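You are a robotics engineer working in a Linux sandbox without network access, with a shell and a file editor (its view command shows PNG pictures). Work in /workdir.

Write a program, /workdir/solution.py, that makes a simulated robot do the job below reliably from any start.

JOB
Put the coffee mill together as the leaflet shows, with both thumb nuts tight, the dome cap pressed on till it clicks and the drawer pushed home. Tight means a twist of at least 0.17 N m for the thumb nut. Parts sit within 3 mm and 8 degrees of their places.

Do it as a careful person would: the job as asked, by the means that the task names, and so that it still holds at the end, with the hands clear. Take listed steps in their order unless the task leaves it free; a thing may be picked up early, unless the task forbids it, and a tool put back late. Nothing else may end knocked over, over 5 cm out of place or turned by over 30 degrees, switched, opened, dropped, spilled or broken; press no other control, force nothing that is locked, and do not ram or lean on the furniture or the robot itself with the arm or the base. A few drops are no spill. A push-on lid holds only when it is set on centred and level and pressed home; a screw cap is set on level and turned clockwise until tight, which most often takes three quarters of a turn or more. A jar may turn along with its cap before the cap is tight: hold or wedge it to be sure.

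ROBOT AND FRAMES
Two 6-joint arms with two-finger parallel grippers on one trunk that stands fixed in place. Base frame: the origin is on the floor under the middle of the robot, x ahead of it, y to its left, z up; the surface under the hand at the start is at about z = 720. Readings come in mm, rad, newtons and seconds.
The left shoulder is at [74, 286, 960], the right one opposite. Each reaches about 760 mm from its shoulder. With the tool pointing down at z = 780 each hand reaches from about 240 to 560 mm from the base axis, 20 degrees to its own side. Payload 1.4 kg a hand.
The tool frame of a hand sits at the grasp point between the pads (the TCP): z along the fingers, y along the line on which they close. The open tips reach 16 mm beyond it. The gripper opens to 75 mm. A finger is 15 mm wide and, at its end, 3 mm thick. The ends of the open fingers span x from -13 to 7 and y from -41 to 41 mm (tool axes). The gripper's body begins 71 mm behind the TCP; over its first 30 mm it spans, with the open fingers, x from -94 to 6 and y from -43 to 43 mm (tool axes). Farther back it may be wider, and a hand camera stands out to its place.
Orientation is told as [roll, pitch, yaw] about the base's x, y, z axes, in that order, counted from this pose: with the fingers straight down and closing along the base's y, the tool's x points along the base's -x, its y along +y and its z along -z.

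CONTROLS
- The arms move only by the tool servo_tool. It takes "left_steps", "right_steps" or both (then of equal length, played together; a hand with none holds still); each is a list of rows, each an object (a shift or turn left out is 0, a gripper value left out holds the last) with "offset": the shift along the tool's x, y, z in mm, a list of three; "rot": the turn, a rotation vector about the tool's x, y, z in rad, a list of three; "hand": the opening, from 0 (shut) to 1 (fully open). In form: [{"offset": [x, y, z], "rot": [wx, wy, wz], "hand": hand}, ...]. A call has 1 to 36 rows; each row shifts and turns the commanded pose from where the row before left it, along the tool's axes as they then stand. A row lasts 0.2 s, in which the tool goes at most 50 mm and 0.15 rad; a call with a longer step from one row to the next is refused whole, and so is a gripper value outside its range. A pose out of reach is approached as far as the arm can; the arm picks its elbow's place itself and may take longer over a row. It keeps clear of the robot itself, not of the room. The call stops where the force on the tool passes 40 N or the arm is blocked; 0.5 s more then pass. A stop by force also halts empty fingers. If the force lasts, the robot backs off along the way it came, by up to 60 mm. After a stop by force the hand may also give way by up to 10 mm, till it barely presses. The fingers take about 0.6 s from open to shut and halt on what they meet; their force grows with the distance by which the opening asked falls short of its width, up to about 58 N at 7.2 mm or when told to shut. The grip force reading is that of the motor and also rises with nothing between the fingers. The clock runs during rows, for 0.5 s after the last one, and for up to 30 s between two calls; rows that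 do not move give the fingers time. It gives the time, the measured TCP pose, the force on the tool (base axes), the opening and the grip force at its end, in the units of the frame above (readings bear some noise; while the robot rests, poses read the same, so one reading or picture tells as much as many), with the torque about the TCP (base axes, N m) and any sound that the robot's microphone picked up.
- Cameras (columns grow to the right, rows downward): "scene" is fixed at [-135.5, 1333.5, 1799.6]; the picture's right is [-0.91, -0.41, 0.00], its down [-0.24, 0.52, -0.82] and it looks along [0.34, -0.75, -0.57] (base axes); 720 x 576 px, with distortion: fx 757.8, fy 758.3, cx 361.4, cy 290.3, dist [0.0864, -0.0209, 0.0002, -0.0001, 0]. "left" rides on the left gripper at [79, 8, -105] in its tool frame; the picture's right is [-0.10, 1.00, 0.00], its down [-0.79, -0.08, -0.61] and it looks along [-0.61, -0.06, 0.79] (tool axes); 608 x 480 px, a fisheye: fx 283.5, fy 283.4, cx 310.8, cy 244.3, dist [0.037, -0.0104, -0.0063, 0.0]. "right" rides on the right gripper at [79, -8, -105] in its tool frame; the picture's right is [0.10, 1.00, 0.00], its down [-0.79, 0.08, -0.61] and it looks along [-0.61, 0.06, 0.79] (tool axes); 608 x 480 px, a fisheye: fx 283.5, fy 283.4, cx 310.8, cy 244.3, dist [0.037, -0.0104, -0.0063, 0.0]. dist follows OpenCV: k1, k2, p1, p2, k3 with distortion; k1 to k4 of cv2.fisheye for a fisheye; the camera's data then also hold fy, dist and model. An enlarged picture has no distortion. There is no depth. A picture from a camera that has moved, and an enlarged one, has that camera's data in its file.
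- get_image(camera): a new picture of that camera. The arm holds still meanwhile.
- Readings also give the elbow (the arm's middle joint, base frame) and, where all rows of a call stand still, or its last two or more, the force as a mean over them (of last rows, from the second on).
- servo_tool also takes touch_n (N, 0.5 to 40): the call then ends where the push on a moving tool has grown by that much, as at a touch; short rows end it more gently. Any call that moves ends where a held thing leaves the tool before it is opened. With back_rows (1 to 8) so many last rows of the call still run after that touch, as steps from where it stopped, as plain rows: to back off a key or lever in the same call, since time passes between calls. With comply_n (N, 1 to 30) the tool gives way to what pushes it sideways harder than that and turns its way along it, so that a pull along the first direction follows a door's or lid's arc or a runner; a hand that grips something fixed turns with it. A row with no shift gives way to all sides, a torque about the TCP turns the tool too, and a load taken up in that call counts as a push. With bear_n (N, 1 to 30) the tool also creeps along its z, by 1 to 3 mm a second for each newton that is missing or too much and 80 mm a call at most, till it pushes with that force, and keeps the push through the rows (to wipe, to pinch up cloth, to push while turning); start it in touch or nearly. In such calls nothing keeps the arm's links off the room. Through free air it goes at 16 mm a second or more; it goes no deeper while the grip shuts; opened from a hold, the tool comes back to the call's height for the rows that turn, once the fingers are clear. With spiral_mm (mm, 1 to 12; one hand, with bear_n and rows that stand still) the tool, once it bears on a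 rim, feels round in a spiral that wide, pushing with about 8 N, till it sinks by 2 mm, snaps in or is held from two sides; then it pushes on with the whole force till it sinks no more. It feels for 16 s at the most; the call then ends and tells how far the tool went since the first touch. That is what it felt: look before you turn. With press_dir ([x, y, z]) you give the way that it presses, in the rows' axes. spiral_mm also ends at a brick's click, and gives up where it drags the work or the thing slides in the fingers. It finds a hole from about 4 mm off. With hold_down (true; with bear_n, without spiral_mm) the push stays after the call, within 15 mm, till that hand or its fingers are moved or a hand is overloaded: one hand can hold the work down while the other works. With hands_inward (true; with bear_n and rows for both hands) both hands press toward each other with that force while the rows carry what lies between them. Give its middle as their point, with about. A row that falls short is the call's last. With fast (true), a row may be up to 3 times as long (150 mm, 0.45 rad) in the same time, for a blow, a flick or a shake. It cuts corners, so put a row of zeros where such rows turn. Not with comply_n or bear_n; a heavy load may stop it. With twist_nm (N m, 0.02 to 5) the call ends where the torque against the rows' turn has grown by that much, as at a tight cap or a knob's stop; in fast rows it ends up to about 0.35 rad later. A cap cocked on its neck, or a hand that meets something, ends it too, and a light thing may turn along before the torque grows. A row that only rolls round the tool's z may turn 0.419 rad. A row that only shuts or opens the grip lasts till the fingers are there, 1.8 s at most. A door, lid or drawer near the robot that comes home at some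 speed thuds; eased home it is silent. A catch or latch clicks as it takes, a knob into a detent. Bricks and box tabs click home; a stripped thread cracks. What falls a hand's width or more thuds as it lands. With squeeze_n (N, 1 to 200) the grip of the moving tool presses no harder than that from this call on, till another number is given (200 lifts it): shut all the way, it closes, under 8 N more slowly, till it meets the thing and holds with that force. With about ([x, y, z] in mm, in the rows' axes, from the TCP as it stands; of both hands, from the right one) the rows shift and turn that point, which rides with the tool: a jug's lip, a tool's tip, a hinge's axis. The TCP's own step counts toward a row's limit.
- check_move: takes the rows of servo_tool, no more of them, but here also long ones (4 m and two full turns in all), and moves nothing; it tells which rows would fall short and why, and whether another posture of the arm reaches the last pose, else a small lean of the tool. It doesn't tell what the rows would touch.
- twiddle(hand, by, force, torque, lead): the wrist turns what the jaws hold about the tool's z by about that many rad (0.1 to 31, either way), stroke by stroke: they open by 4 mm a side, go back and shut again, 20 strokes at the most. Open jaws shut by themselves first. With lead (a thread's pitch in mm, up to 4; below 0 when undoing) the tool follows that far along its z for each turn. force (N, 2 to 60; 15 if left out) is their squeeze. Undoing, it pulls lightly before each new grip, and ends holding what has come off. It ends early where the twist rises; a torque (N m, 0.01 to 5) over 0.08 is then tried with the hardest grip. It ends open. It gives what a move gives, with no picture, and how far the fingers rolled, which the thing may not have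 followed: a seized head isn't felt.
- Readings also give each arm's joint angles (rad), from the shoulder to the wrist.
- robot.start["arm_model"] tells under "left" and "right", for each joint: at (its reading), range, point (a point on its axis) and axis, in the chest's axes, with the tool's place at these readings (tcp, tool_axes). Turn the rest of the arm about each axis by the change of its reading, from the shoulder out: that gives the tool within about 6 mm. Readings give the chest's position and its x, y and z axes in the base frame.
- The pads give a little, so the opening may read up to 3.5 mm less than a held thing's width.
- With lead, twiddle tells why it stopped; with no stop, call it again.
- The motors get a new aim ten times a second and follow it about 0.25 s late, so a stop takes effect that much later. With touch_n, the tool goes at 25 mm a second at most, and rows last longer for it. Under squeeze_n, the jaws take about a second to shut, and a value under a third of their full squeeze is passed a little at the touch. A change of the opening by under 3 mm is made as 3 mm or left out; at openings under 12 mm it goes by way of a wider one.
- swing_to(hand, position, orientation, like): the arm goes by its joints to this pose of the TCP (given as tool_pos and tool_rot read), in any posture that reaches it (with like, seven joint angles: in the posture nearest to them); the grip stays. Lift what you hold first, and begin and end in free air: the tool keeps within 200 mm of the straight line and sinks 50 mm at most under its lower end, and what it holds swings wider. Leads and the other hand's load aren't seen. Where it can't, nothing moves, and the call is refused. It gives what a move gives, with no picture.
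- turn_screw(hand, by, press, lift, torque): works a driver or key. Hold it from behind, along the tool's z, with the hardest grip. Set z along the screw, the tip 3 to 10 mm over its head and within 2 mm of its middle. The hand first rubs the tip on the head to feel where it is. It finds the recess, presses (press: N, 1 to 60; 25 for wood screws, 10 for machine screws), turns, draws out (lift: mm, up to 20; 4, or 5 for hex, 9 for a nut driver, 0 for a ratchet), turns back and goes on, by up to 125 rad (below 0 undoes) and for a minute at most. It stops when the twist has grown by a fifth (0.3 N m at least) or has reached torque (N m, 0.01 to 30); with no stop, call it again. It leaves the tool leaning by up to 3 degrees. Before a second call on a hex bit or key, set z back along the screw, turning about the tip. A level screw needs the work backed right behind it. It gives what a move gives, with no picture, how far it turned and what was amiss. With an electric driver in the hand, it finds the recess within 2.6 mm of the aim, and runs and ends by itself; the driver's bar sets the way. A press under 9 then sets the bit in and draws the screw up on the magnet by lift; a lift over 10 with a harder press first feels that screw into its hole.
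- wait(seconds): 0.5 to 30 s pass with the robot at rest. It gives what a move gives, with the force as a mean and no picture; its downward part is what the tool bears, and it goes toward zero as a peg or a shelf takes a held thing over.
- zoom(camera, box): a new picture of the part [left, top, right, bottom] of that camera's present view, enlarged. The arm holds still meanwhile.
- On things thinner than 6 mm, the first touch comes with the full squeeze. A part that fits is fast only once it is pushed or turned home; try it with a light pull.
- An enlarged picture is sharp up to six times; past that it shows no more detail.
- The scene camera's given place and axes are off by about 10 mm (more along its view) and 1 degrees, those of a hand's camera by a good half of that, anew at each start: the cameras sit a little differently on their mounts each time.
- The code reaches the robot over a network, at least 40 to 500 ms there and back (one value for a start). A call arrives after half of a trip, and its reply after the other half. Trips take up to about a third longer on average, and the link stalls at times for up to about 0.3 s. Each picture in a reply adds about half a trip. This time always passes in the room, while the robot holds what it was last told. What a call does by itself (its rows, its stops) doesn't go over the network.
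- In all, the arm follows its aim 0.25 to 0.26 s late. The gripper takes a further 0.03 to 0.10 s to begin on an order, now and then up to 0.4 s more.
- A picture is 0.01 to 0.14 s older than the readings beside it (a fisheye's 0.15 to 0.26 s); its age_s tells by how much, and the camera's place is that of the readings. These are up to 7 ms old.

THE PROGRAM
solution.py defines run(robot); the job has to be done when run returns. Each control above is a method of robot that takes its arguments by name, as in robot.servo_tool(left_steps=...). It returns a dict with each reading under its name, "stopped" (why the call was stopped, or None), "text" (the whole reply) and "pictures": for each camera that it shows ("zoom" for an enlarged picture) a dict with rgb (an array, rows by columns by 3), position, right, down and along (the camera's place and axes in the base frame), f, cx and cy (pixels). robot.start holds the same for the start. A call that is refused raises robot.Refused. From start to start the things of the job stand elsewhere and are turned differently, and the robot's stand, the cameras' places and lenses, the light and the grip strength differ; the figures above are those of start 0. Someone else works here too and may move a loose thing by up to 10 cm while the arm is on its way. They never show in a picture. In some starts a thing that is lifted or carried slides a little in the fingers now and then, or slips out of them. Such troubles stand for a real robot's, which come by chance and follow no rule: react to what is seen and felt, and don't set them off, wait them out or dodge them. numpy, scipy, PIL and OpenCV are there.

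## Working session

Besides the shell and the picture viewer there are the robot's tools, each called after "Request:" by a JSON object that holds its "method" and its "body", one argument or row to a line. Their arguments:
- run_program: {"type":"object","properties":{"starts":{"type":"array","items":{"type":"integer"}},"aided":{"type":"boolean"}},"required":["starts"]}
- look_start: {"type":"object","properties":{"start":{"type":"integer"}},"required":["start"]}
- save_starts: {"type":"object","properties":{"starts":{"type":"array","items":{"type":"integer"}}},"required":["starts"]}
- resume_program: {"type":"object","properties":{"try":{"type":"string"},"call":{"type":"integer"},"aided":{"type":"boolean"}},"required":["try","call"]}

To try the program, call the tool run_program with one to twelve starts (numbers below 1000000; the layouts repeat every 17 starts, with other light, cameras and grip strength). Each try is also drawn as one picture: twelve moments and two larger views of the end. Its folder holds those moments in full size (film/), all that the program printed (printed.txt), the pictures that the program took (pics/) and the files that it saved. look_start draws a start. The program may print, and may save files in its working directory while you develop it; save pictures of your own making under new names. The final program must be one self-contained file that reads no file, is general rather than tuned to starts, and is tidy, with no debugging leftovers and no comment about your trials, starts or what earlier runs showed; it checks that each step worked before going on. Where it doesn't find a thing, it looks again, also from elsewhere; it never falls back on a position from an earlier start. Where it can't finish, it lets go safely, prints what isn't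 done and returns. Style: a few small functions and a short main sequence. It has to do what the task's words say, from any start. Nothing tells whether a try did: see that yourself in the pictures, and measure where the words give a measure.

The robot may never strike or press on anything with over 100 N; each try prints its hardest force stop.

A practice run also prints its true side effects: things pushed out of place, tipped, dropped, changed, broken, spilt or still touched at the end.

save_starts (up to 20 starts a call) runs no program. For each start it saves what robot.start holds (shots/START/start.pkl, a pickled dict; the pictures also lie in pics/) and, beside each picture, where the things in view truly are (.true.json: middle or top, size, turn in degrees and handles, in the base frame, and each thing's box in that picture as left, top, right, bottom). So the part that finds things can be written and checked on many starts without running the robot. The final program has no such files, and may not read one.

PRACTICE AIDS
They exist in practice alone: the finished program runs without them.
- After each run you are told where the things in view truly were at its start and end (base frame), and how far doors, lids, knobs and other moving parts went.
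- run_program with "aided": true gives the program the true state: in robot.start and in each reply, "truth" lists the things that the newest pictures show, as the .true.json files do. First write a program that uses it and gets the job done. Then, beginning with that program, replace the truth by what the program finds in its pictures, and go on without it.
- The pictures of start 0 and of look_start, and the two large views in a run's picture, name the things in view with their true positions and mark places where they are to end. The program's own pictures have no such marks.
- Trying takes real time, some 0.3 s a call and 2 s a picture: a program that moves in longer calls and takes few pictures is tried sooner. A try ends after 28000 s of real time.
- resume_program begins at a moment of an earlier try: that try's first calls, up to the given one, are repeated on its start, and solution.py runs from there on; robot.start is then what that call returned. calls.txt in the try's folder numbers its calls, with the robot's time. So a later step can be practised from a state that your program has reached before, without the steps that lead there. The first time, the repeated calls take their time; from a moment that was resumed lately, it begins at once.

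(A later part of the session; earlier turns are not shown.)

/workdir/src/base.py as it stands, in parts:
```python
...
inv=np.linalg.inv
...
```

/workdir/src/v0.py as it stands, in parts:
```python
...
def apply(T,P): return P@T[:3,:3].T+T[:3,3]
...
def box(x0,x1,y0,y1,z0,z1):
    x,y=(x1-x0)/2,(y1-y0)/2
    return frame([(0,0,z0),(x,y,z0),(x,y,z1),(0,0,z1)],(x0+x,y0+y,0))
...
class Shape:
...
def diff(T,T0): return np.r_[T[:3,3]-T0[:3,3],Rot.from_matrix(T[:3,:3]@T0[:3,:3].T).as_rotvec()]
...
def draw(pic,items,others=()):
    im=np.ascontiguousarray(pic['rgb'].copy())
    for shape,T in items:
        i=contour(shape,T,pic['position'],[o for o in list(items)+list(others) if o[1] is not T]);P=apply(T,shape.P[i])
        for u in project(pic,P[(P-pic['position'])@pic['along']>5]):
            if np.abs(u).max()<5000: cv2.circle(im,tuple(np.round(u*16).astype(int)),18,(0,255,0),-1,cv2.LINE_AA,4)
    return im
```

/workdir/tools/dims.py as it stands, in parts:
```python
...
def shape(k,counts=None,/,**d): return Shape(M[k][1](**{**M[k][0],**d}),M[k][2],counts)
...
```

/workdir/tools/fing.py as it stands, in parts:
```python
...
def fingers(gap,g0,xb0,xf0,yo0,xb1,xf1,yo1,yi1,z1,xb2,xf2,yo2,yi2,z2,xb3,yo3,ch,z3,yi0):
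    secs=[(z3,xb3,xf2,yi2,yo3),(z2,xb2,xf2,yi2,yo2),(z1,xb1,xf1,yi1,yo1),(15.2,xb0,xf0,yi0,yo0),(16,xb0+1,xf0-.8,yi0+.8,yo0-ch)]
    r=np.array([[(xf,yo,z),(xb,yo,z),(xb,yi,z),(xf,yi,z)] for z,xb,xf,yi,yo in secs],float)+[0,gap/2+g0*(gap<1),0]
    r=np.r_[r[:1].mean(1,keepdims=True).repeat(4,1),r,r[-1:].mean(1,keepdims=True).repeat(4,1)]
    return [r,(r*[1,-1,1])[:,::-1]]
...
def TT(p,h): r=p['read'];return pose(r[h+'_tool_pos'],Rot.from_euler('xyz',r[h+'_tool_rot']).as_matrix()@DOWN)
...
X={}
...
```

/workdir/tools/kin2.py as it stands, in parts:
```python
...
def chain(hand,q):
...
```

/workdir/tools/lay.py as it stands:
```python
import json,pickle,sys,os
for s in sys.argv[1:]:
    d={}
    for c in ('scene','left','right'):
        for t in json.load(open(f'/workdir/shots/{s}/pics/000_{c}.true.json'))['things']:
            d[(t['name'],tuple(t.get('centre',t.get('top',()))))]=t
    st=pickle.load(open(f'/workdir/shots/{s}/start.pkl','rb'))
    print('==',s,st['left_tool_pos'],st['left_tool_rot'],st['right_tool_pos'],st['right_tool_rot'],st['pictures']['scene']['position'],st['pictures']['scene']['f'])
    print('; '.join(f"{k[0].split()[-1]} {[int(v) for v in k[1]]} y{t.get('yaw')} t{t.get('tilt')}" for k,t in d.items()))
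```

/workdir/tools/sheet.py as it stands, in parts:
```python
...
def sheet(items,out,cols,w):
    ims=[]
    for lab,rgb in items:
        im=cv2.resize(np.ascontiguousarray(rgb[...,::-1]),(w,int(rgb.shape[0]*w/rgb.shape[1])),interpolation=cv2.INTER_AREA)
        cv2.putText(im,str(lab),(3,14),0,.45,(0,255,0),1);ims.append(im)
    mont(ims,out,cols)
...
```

```bash
cd /workdir && cat > /tmp/a.py <<'E'
exec(open('/workdir/tools/kin2.py').read().split("if __name__")[0])
K=pickle.load(open('/workdir/tools/kin.pkl','rb'))
for (st,h) in [('5','right'),('9','left')]:
    print(st,h)
    for q,Tt,Tr,sc in K[st,h]:
        print(np.degrees(q).round(),Tt[:3,3].round(),diff(Tr,Tt)*[1,1,1,57,57,57],diff(inv(Tt)@Tr,np.eye(4))*[1,1,1,57,57,57],round(sc,2))
E
python3 /tmp/a.py
```

```text
5 right
[  9.  39.  50.  73.  52. -63.] [ 526. -156.  999.] [-3.05 -5.54  3.13  2.44  2.08 -1.37] [ 2.54  1.79 -6.34 -1.03 -1.94  2.71] 0.89
[ 25.  34.  52.  78.  79. -35.] [ 455. -104. 1013.] [-4.1  -3.76  0.89  1.94  1.95 -2.06] [ 4.65  1.82 -2.61 -1.79 -0.78  2.83] 0.86
[ 15.  15.  80.  64. 114.  45.] [ 453. -234. 1021.] [-1.29  0.84 -2.06  3.2  -0.06 -1.28] [ 2.4  -0.02  0.94 -1.61  1.77  2.47] 0.82
[ 32.   9.  89.  52.  74. -27.] [ 384.  -68. 1018.] [-5.64 -4.33  0.22  1.59  2.23 -1.43] [ 5.24  3.01 -3.76 -1.48 -0.37  2.69] 0.78
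[ 18.   0. 102.  48.  61. -40.] [ 384. -136. 1011.] [-6.48 -4.33  2.21  2.23  2.12 -0.84] [ 3.64  4.13 -5.95 -1.63 -1.16  2.48] 0.8
[15. -1. 91. 71. 93.  9.] [ 346. -223. 1040.] [-2.68  1.95  0.08  3.    0.8  -1.74] [ 2.33  2.21 -0.85 -2.35  0.49  2.62] 0.85
[ -9. -21. 130.  47.  62. -46.] [ 307. -288.  954.] [-1.58  0.87  0.94  3.43  0.58 -1.21] [-0.1   1.72 -1.07 -1.63 -1.95  2.66] 0.83
[ 24.  26.  84.  43. 111.  35.] [ 497. -147.  940.] [-1.08 -3.49 -1.88  3.07  0.68 -1.11] [ 1.06 -3.66  1.54 -1.69  1.51  2.44] 0.86
[-10.   9. 117.  52.  91.  14.] [ 319. -336.  884.] [ 3.4   2.44  0.89  2.85 -0.6  -2.73] [-2.12  3.63 -0.83 -2.74  0.64  2.83] 0.8
[30. 19. 96. 41. 97. 15.] [ 425. -100.  928.] [-1.67 -1.67 -1.95  2.4   1.45 -1.62] [ 2.66 -1.25  0.86 -1.7   0.83  2.63] 0.77
[ 10.  20.  91.  38.  81. -16.] [ 497. -206.  950.] [-2.82 -3.42  0.5   3.09  1.27 -0.94] [ 3.23 -1.67 -2.57 -2.32 -0.34  2.56] 0.84
[ 16.  25.  95.  61.  91. -56.] [ 404. -244.  889.] [-3.62 -1.59  1.03  2.08  1.07 -3.07] [ 2.67  2.94 -0.95 -1.76 -1.65  3.01] 0.78
[ 31.  16. 107.  37.  76. -34.] [375. -91. 889.] [-2.77 -5.81 -2.88  1.93  1.89 -1.82] [ 7.05  0.31  0.05 -1.54 -1.05  2.67] 0.78
[ 23.   8. 112.  50.  86. -19.] [ 338. -186.  907.] [-3.54 -0.33  0.98  2.23  1.56 -2.26] [ 2.6   2.17 -1.47 -2.23 -0.39  2.72] 0.85
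[-6. 33. 70. 67. 93. 16.] [ 474. -344.  938.] [ 0.37 -0.41  0.2   3.43 -0.57 -2.17] [-0.53 -0.23 -0.11 -2.94  0.8   2.74] 0.76
[27. 39. 72. 67. 91. 25.] [ 413. -101.  890.] [ 0.19 -2.24 -0.24  1.94  1.02 -2.93] [-0.11 -2.24  0.24 -1.88  0.94  2.99] 0.77
[  3.   0. 111.  44.  72. -35.] [ 394. -255.  954.] [-2.99 -1.23  0.75  3.2   1.   -1.26] [ 2.27  1.1  -2.16 -2.02 -1.41  2.6 ] 0.81
[  5.  47.  44.  77.  85. -23.] [ 527. -263.  955.] [-2.25 -3.62  0.45  3.02  0.67 -2.36] [ 3.51 -2.09 -1.29 -2.35 -0.86  2.98] 0.86
[ 15.   2. 122.  47.  99.  45.] [ 322. -226.  890.] [ 0.34  2.34 -0.21  2.73  0.31 -2.88] [ 0.92  2.19 -0.01 -1.5   1.68  3.28] 0.8
[ 24.  33.  81.  38. 110.  33.] [ 520. -129.  907.] [-0.54 -4.27 -2.21  3.    0.8  -1.16] [ 0.81 -4.28  2.11 -1.64  1.48  2.46] 0.85
[-13.  19.  94.  54.  84. -23.] [ 421. -386.  927.] [ 0.3   0.95 -0.87  3.47 -0.52 -1.99] [-0.24  0.88  0.96 -2.69 -1.15  2.77] 0.81
[ 27.  -3. 119.  32. 119.  38.] [ 392. -194.  954.] [-0.13  0.88 -3.9   2.79  0.55 -0.99] [ 2.91  0.77  2.62 -1.15  1.46  2.37] 0.81
9 left
[26. 19. 75. 53. 98. 13.] [ 468.  112. 1023.] [-2.99  5.81 -3.36 -3.13  2.37 -0.9 ] [ 5.21  5.15  0.58  3.44  1.73 -1.18] 0.89
[ -1.  -6. 103.  69.  98.  33.] [ 325.  303. 1006.] [ 0.73 -0.13  0.31 -4.71  0.47  0.11] [-0.59 -0.52 -0.15  3.44  3.06 -1.11] 0.69
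[ 37.   0. 104.  60. 127.  65.] [355. 163. 996.] [-3.73  3.46 -4.54 -2.93  3.23 -0.13] [ 3.84  4.94  2.69  0.61  4.3  -0.34] 0.78
[34. 26. 78. 77. 90. 11.] [339. 104. 960.] [ 0.87  4.41  1.01 -3.08  2.84  1.7 ] [ 0.89  4.41 -0.98  3.94  1.46 -1.65] 0.75
[ 36.  17.  90.  55. 101.  30.] [379.  79. 957.] [-2.09  6.04 -2.15 -2.89  3.09  0.15] [ 3.18  5.85  1.1   2.88  2.85 -1.24] 0.76
[ -4.  13.  90.  62.  60. -63.] [437. 276. 985.] [-0.4   2.98  3.08 -4.56  0.39  0.57] [ 0.73  1.02 -4.12  1.67 -3.9  -1.82] 0.88
[45. 31. 69. 76. 91. 29.] [317.  16. 958.] [ 0.54  4.73  0.49 -2.16  3.56  1.54] [ 0.78  4.68 -0.59  2.99  2.79 -1.74] 0.77
[ 32.  18. 101.  56.  96.  45.] [338. 113. 899.] [-11.06   8.54  10.14  -2.92   3.06   1.35] [  7.42  10.99 -11.06   1.95   3.66  -1.57] 0.73
[ 12.  14. 104.  70.  96. -38.] [326. 291. 926.] [48.1  40.85 51.25 -1.64 15.28  3.2 ] [  8.89  63.26 -50.29  13.1    8.59  -0.98] 0.85
[ 49.  30.  89.  50. 109.  59.] [346.  -5. 876.] [-1.71  7.83 -2.63 -1.98  3.89  0.8 ] [ 1.09  8.    2.44  0.8   4.21 -1.16] 0.74
[23. 20. 94. 57. 90.  0.] [384. 166. 917.] [-0.66  3.58  0.12 -3.74  2.43  0.72] [ 1.92  3.06 -0.39  4.23  0.85 -1.35] 0.75
[ 22.  27.  83.  64.  87. -29.] [416. 169. 928.] [-1.52  3.27 -1.08 -3.79  2.15  1.01] [ 3.62  0.84  0.63  3.88 -1.63 -1.53] 0.87
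[ 45.  34.  65.  79.  85. -59.] [364.  31. 960.] [-1.57  4.85 -4.38 -2.13  3.26  1.57] [ 4.69 -2.69  4.    2.49 -2.87 -1.79] 0.9
[ 34.  21. 108.  61.  98. -43.] [315. 195. 873.] [27.15 -9.79 75.8  -3.12 15.97  2.6 ] [  1.81  23.02 -77.76  16.43   0.57   1.12] 0.84
[ 24.  24.  83.  72.  91. -27.] [383. 177. 945.] [-0.87  2.54 -0.92 -3.74  2.3   1.31] [ 2.53  0.91  0.91  4.13 -1.43 -1.38] 0.83
[ 21.  11. 113.  45.  84. -30.] [353. 191. 886.] [-0.75  2.1  -1.14 -3.78  2.16  0.6 ] [ 2.31  0.71  0.68  3.82 -1.64 -1.42] 0.76
[ 18.  21.  95.  41.  71. -36.] [454. 144. 921.] [-2.56  5.    0.6  -3.54  1.9  -0.15] [ 4.55  0.48 -3.3   3.11 -1.99 -1.6 ] 0.86
[  6.  28.  86.  72.  92. -21.] [387. 284. 915.] [24.15  0.68 38.29 -2.33  8.53  2.59] [-17.1   11.62 -40.28   6.26   6.46  -2.  ] 0.82
[30. 48. 53. 59. 87. -7.] [499.  40. 908.] [-1.26  8.72 -1.87 -2.98  2.64  0.23] [ 6.64  6.07 -0.45  3.65  0.23 -1.6 ] 0.86
[ 15.  19. 103.  43.  86. -17.] [412. 207. 884.] [-0.87  3.46 -1.85 -4.1   1.64  0.23] [ 2.99  2.44  1.12  4.13 -0.84 -1.34] 0.77
[ 39.  22.  85.  42. 104.  23.] [429.  26. 962.] [-2.98  7.16 -4.57 -2.37  2.94 -0.86] [ 6.24  6.36  1.29  2.94  2.35 -0.93] 0.82
[12. 30. 83. 63. 96. 58.] [442. 196. 905.] [-1.54  0.98  1.91 -3.91  1.35  1.16] [ 0.1   1.79 -1.95  1.56  3.76 -1.39] 0.77
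```

```bash
cd /workdir && cat > /tmp/a.py <<'E'
exec(open('/workdir/tools/kin2.py').read().split("if __name__")[0])
K=pickle.load(open('/workdir/tools/kin.pkl','rb'))
for (st,h),O in K.items():
    Q=np.array([o[0] for o in O]);S=np.sign(np.diff(Q,axis=0,prepend=Q[:1]))
    ys=np.array([diff(o[2],o[1]) for o in O]);ok=np.abs(ys[:,:3]).max(1)<10;ok[0]=False
    O=[o for o,k in zip(O,ok) if k];S=S[ok];ys=ys[ok]
    Js=[];G=[];Bt=[];Wt=[]
    for q,Tt,Tr,sc in O:
        T,ax=chain(h,q);J=np.array([np.r_[np.cross(a,T[:3,3]-p),a] for p,a in ax]).T;Js.append(J)
        pts=[((ax[1,0]+ax[2,0])/2,1.,2),((ax[2,0]+ax[3,0])/2,1.,3),(ax[4,0],.6,4),(apply(T,np.array([0,0,-110.])),.8,6)]
        tau=np.array([sum(m*np.cross(c-p,[0,0,-1])@a for c,m,n in pts if j<n) for j,(p,a) in enumerate(ax)])/500
        G.append((J*tau)[:,1:5]);Bt.append(np.kron(np.eye(2),Tt[:3,:3])[:,3:5])
    Js,G,Bt=map(np.array,(Js,G,Bt));W=np.array([1,1,1,250,250,250]);B=np.array([np.eye(6)[:,:3]*57]*len(O))
    def rep(name,A):
        x=np.linalg.lstsq((A*W[:,None]).reshape(-1,A.shape[2]),(ys*W).ravel(),rcond=None)[0]
        r=(ys-A@x)*[1,1,1,57,57,57];print(' ',name,r.std(0),'x',x*57);return r
    print(st,h,len(O))
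    rep('o+b+t   ',np.concatenate([Js,B,Bt],2))
    rep('o+b+t+bl',np.concatenate([Js,B,Bt,Js*S[:,None,:]],2))
    rep('all     ',np.concatenate([Js,B,Bt,Js*S[:,None,:],G],2))
E
python3 /tmp/a.py; python3 tools/lay.py 0 1 5 | cut -c1-250
```

```text
2 right 21
  o+b+t    [0.79 1.76 1.07 0.29 0.19 0.12] x [-0.   -0.02 -1.03  0.86  0.48 -2.46 -2.41  1.25 -4.68 -0.15 -0.31]
  o+b+t+bl [0.64 1.31 0.98 0.27 0.15 0.13] x [-0.03  0.13 -1.09  0.85  0.53 -2.51 -2.88  1.56 -3.8  -0.16 -0.44 -0.11  0.02  0.02 -0.18 -0.17  0.03]
  all      [0.51 1.22 0.89 0.26 0.1  0.12] x [ 0.05 -0.6  -0.3   0.66  0.58 -2.43 -1.4   1.8  -3.52 -0.19 -0.52 -0.1  -0.02  0.    0.01 -0.18  0.03  0.32 -0.41  3.71 -5.39]
2 left 20
  o+b+t    [1.26 1.32 1.28 0.15 0.21 0.1 ] x [ 0.44 -0.31 -0.69  0.02  0.93  2.71 -3.68  2.69 -3.43 -0.4  -0.35]
  o+b+t+bl [1.12 1.22 1.19 0.15 0.22 0.07] x [ 0.43  0.07 -1.09  0.08  0.97  2.75 -5.09  3.17 -2.85 -0.34 -0.44 -0.15 -0.03 -0.02 -0.05 -0.12 -0.05]
  all      [0.88 1.16 1.16 0.14 0.23 0.07] x [ 0.38 -0.27 -2.09 -0.34  1.02  2.7  -4.99  2.7  -2.05 -0.29 -0.26 -0.13 -0.02  0.02  0.01 -0.11 -0.05  0.09  1.54  0.62  3.93]
5 right 21
  o+b+t    [1.01 1.56 1.16 0.31 0.14 0.2 ] x [-0.71 -0.36 -0.48  1.06 -2.35  2.08  1.03 -4.19 -4.24 -0.2  -0.02]
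  o+b+t+bl [0.86 1.42 1.12 0.32 0.14 0.14] x [-0.68 -0.22 -0.7   1.15 -2.28  2.1   0.4  -4.32 -4.36 -0.24 -0.05 -0.11  0.02 -0.   -0.08 -0.07  0.02]
  all      [0.83 1.34 1.06 0.32 0.14 0.15] x [-0.67 -0.53 -1.    1.01 -2.32  2.1   1.   -4.27 -3.59 -0.2  -0.15 -0.1  -0.01  0.02  0.01 -0.1   0.03  0.18  0.53  1.49 -4.67]
5 left 21
  o+b+t    [1.08 1.57 1.86 0.34 0.29 0.21] x [ 0.37  0.22 -1.56 -0.03  1.65  2.13 -7.23  1.14 -5.69 -0.31  0.07]
  o+b+t+bl [1.06 1.47 1.81 0.32 0.25 0.16] x [ 0.41  0.29 -2.02  0.36  1.68  2.21 -7.55  1.71 -7.17 -0.29  0.06 -0.1   0.05  0.02 -0.13 -0.13 -0.11]
  all      [0.74 1.35 1.81 0.31 0.23 0.15] x [ 0.29  0.61 -1.13 -0.46  1.76  2.09 -8.18  0.67 -2.85 -0.12 -0.02 -0.1   0.05  0.04 -0.05 -0.14 -0.08 -0.1  -0.18  4.14 -3.26]
9 right 20
  o+b+t    [1.21 1.45 0.84 0.27 0.1  0.2 ] x [ 0.21 -0.4   0.42  0.22 -0.17 -1.17  2.09 -2.35 -0.63 -0.03 -0.28]
  o+b+t+bl [1.   1.36 0.68 0.26 0.12 0.17] x [ 0.22 -0.28  0.39  0.14 -0.14 -1.18  1.65 -2.35  0.09 -0.04 -0.31 -0.1   0.06  0.04 -0.14 -0.06  0.02]
  all      [0.91 1.22 0.58 0.25 0.12 0.17] x [ 0.27 -1.03  0.87  0.03 -0.12 -1.13  2.89 -2.27  0.21 -0.04 -0.39 -0.08  0.02  0.07  0.05 -0.07  0.03  0.37 -0.22  3.55 -3.25]
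9 left 17
  o+b+t    [1.43 1.   0.84 0.22 0.14 0.21] x [-1.42  0.31  0.05  0.4  -4.37  0.05  1.89  6.23  1.47 -0.06 -0.03]
  o+b+t+bl [1.24 0.9  0.77 0.23 0.14 0.18] x [-1.49  0.31 -0.38  0.87 -4.36  0.    1.63  5.67 -0.31  0.   -0.11 -0.05 -0.05 -0.08 -0.14 -0.1  -0.05]
  all      [0.96 0.91 0.74 0.23 0.16 0.18] x [-1.44 -0.09 -0.48  0.49 -4.39  0.04  2.16  5.95  1.02 -0.04 -0.07 -0.04 -0.07 -0.07 -0.04 -0.08 -0.04  0.21  0.54  2.42 -0.02]
== 0 [272.8, 32.8, 985.5] [0.0, -0.009, 0.0] [328.0, -221.9, 985.2] [-0.003, -0.003, 0.0] [-135.5 1333.5 1799.6] 757.8
bush [350, -19, 725] y41.0 t0; burr [621, -308, 743] y-40.0 t18; spindle [305, -208, 737] y-100.0 t88; hopper [421, 147, 758] y-101.0 t0; collar [422, -378, 732] y-152.0 t30; crank [316, -240, 735] y-77.0 t0; drawer [402, 364, 751] y22.0 t8; nut [543
== 1 [301.1, 143.0, 1028.4] [-0.01, -0.005, -0.002] [293.5, -161.1, 985.4] [0.014, -0.009, -0.002] [ 219.2  185.3 1821. ] 610.0
bush [407, 49, 737] y86.0 t0; burr [533, -280, 746] y29.0 t0; spindle [352, -196, 765] y103.0 t0; hopper [465, 198, 758] y-90.0 t0; collar [338, -281, 724] y56.0 t0; crank [381, -101, 747] y-29.0 t0; drawer [490, 433, 749] y53.0 t6; nut [560, -72, 73
== 5 [268.8, 55.1, 985.6] [0.0, -0.011, -0.004] [319.8, -232.1, 985.4] [0.005, -0.003, 0.0] [  57.1 -866.2 2243.6] 757.8
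bush [389, -94, 725] y-6.0 t0; burr [646, -291, 746] y-40.0 t0; spindle [575, -205, 777] y-174.0 t0; hopper [515, 98, 758] y-90.0 t0; collar [484, -349, 736] y-157.0 t0; crank [468, -266, 747] y-90.0 t0; drawer [513, 284, 754] y-42.0 t0; nut [514, -1
```

```bash
cd /workdir
cat src/x1.py; cat > /tmp/a.py <<'E'
exec(open('/workdir/tools/fing.py').read().split("groups={}")[0])
import json
D=json.load(open('/workdir/tools/fing.json'));X=pickle.load(open('/tmp/mount.pkl','rb'))
L=pickle.load(open('/workdir/runs/004_start2/log.pkl','rb'))
print([(j,p['cam'],p['tag']) for j,p in enumerate(L)])
out=[]
for j,p in enumerate(L):
    if j%3==0:
        T=TT(p,'right')@X[('2','right',j)]
        s=Shape(fingers(p['read']['right_finger_gap'],**D)+[box(66,92,-21,5,-118,-92),box(-98,8,-45,45,-100,-69)],2)
        out.append((j,draw(p,[(s,T)])))
sheet(out[:6],'/workdir/v/a.png',3,600)
E
python3 /tmp/a.py
```

```text
def run(robot):
    b=Bot(robot);sc=robot.start['pictures']['scene']
    b.move('left',tool([300,430,1000],0.3,0.2))
    for yaw,tilt,g in ((0,0,1),(0.6,0,1),(-1.0,0,1),(-1.0,0,0),(0.6,0.6,0.3),(1.4,0,0.3),(-0.5,0.6,0)):
        b.move('right',tool([400,-80,900],yaw,tilt),hand=g);b.call('wait',seconds=1)
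        print(b.r['right_joint angles'],ik('right',b.T('right')))
        for X,w in (([0,0,-25],60),([0,0,-90],130)):
            u=project(sc,(b.T('right')@[*X,1])[:3])[0]
            b.snap('scene',[u[0]-w,u[1]-w*.8,u[0]+w,u[1]+w*.8])
        b.snap('right',[220,150,400,330])
    b.save()
[(0, 'scene', ''), (1, 'scene', ''), (2, 'right', ''), (3, 'scene', ''), (4, 'scene', ''), (5, 'right', ''), (6, 'scene', ''), (7, 'scene', ''), (8, 'right', ''), (9, 'scene', ''), (10, 'scene', ''), (11, 'right', ''), (12, 'scene', ''), (13, 'scene', ''), (14, 'right', ''), (15, 'scene', ''), (16, 'scene', ''), (17, 'right', ''), (18, 'scene', ''), (19, 'scene', ''), (20, 'right', '')]
```

View /workdir/v/a.png

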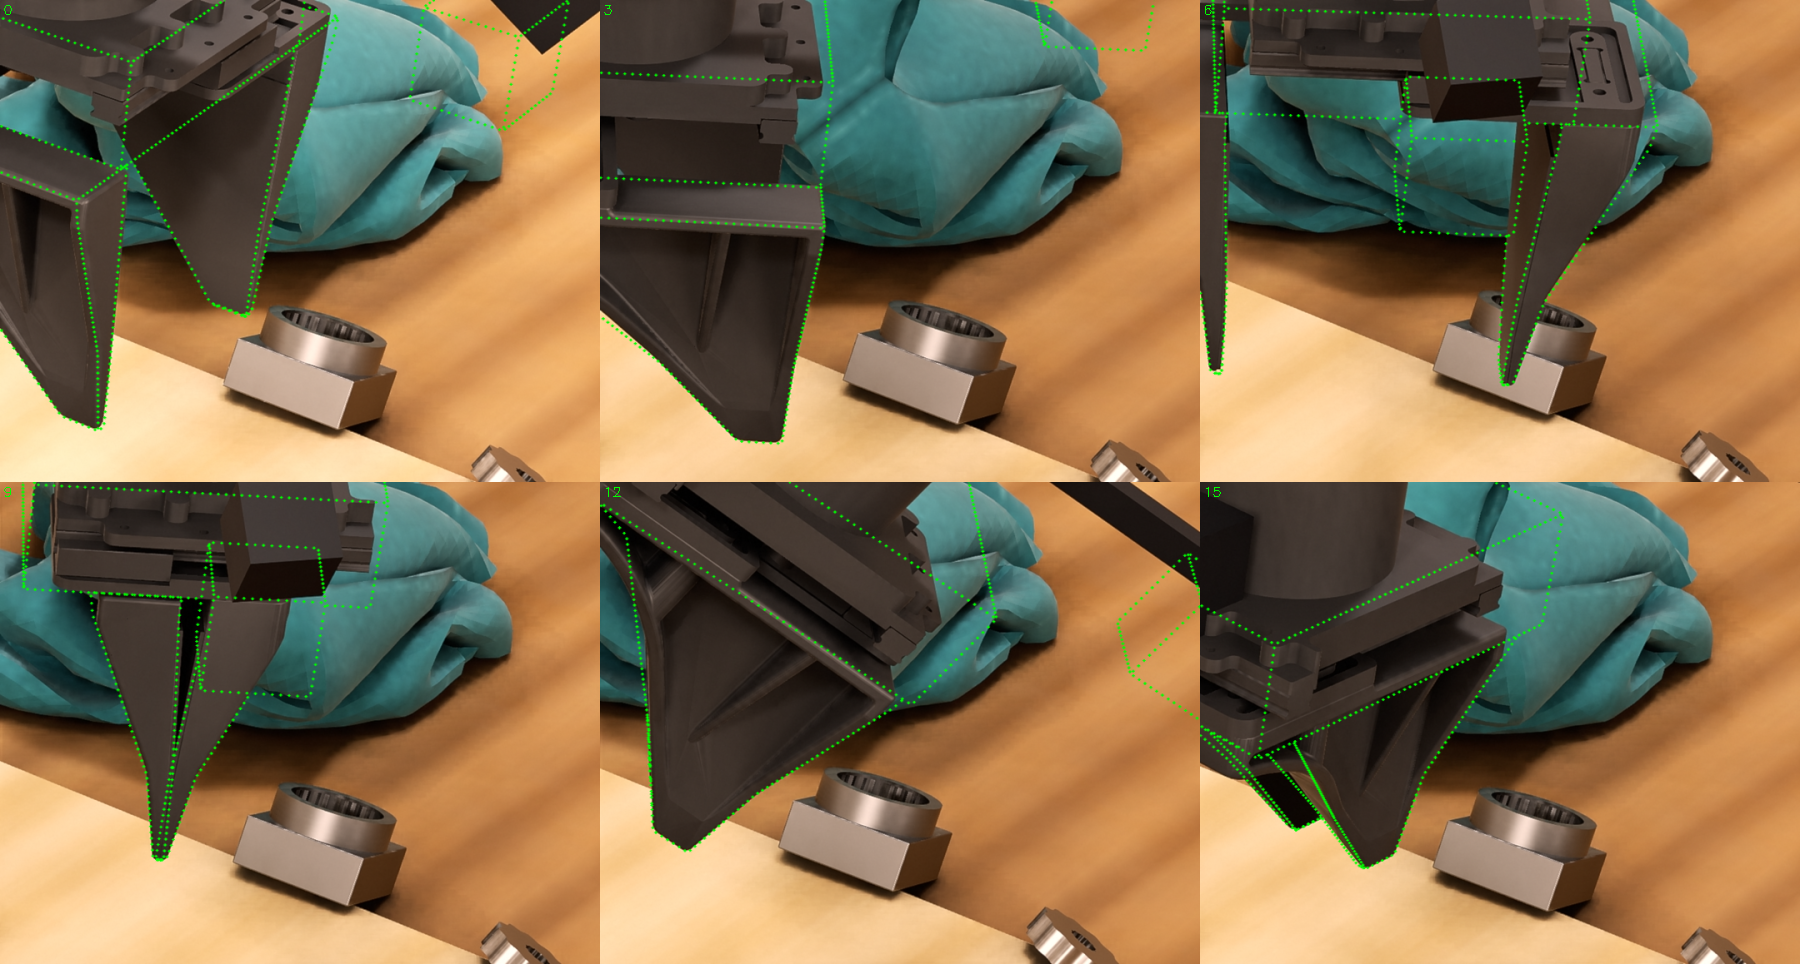

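```bash
cd /workdir && cat > /tmp/a.py <<'E'
exec(open('/workdir/tools/fing.py').read().split("groups={}")[0])
import json
D=json.load(open('/workdir/tools/fing.json'));X=pickle.load(open('/tmp/mount.pkl','rb'))
L=pickle.load(open('/workdir/runs/004_start2/log.pkl','rb'))
out=[]
for j,p in enumerate(L):
    if j%3==1:
        T=TT(p,'right')@X[('2','right',j-1)]
        s=Shape(fingers(p['read']['right_finger_gap'],**D)+[box(78,80,-9,-7,-106,-104),box(-98,8,-45,45,-100,-69),rod(30,-190,-100,(-43.5,0,0))],3)
        out.append((j,draw(p,[(s,T)])))
sheet([out[k] for k in (0,1,2,4,5,6)],'/workdir/v/a.png',3,600)
E
python3 /tmp/a.py
```

```text
(no output)
```

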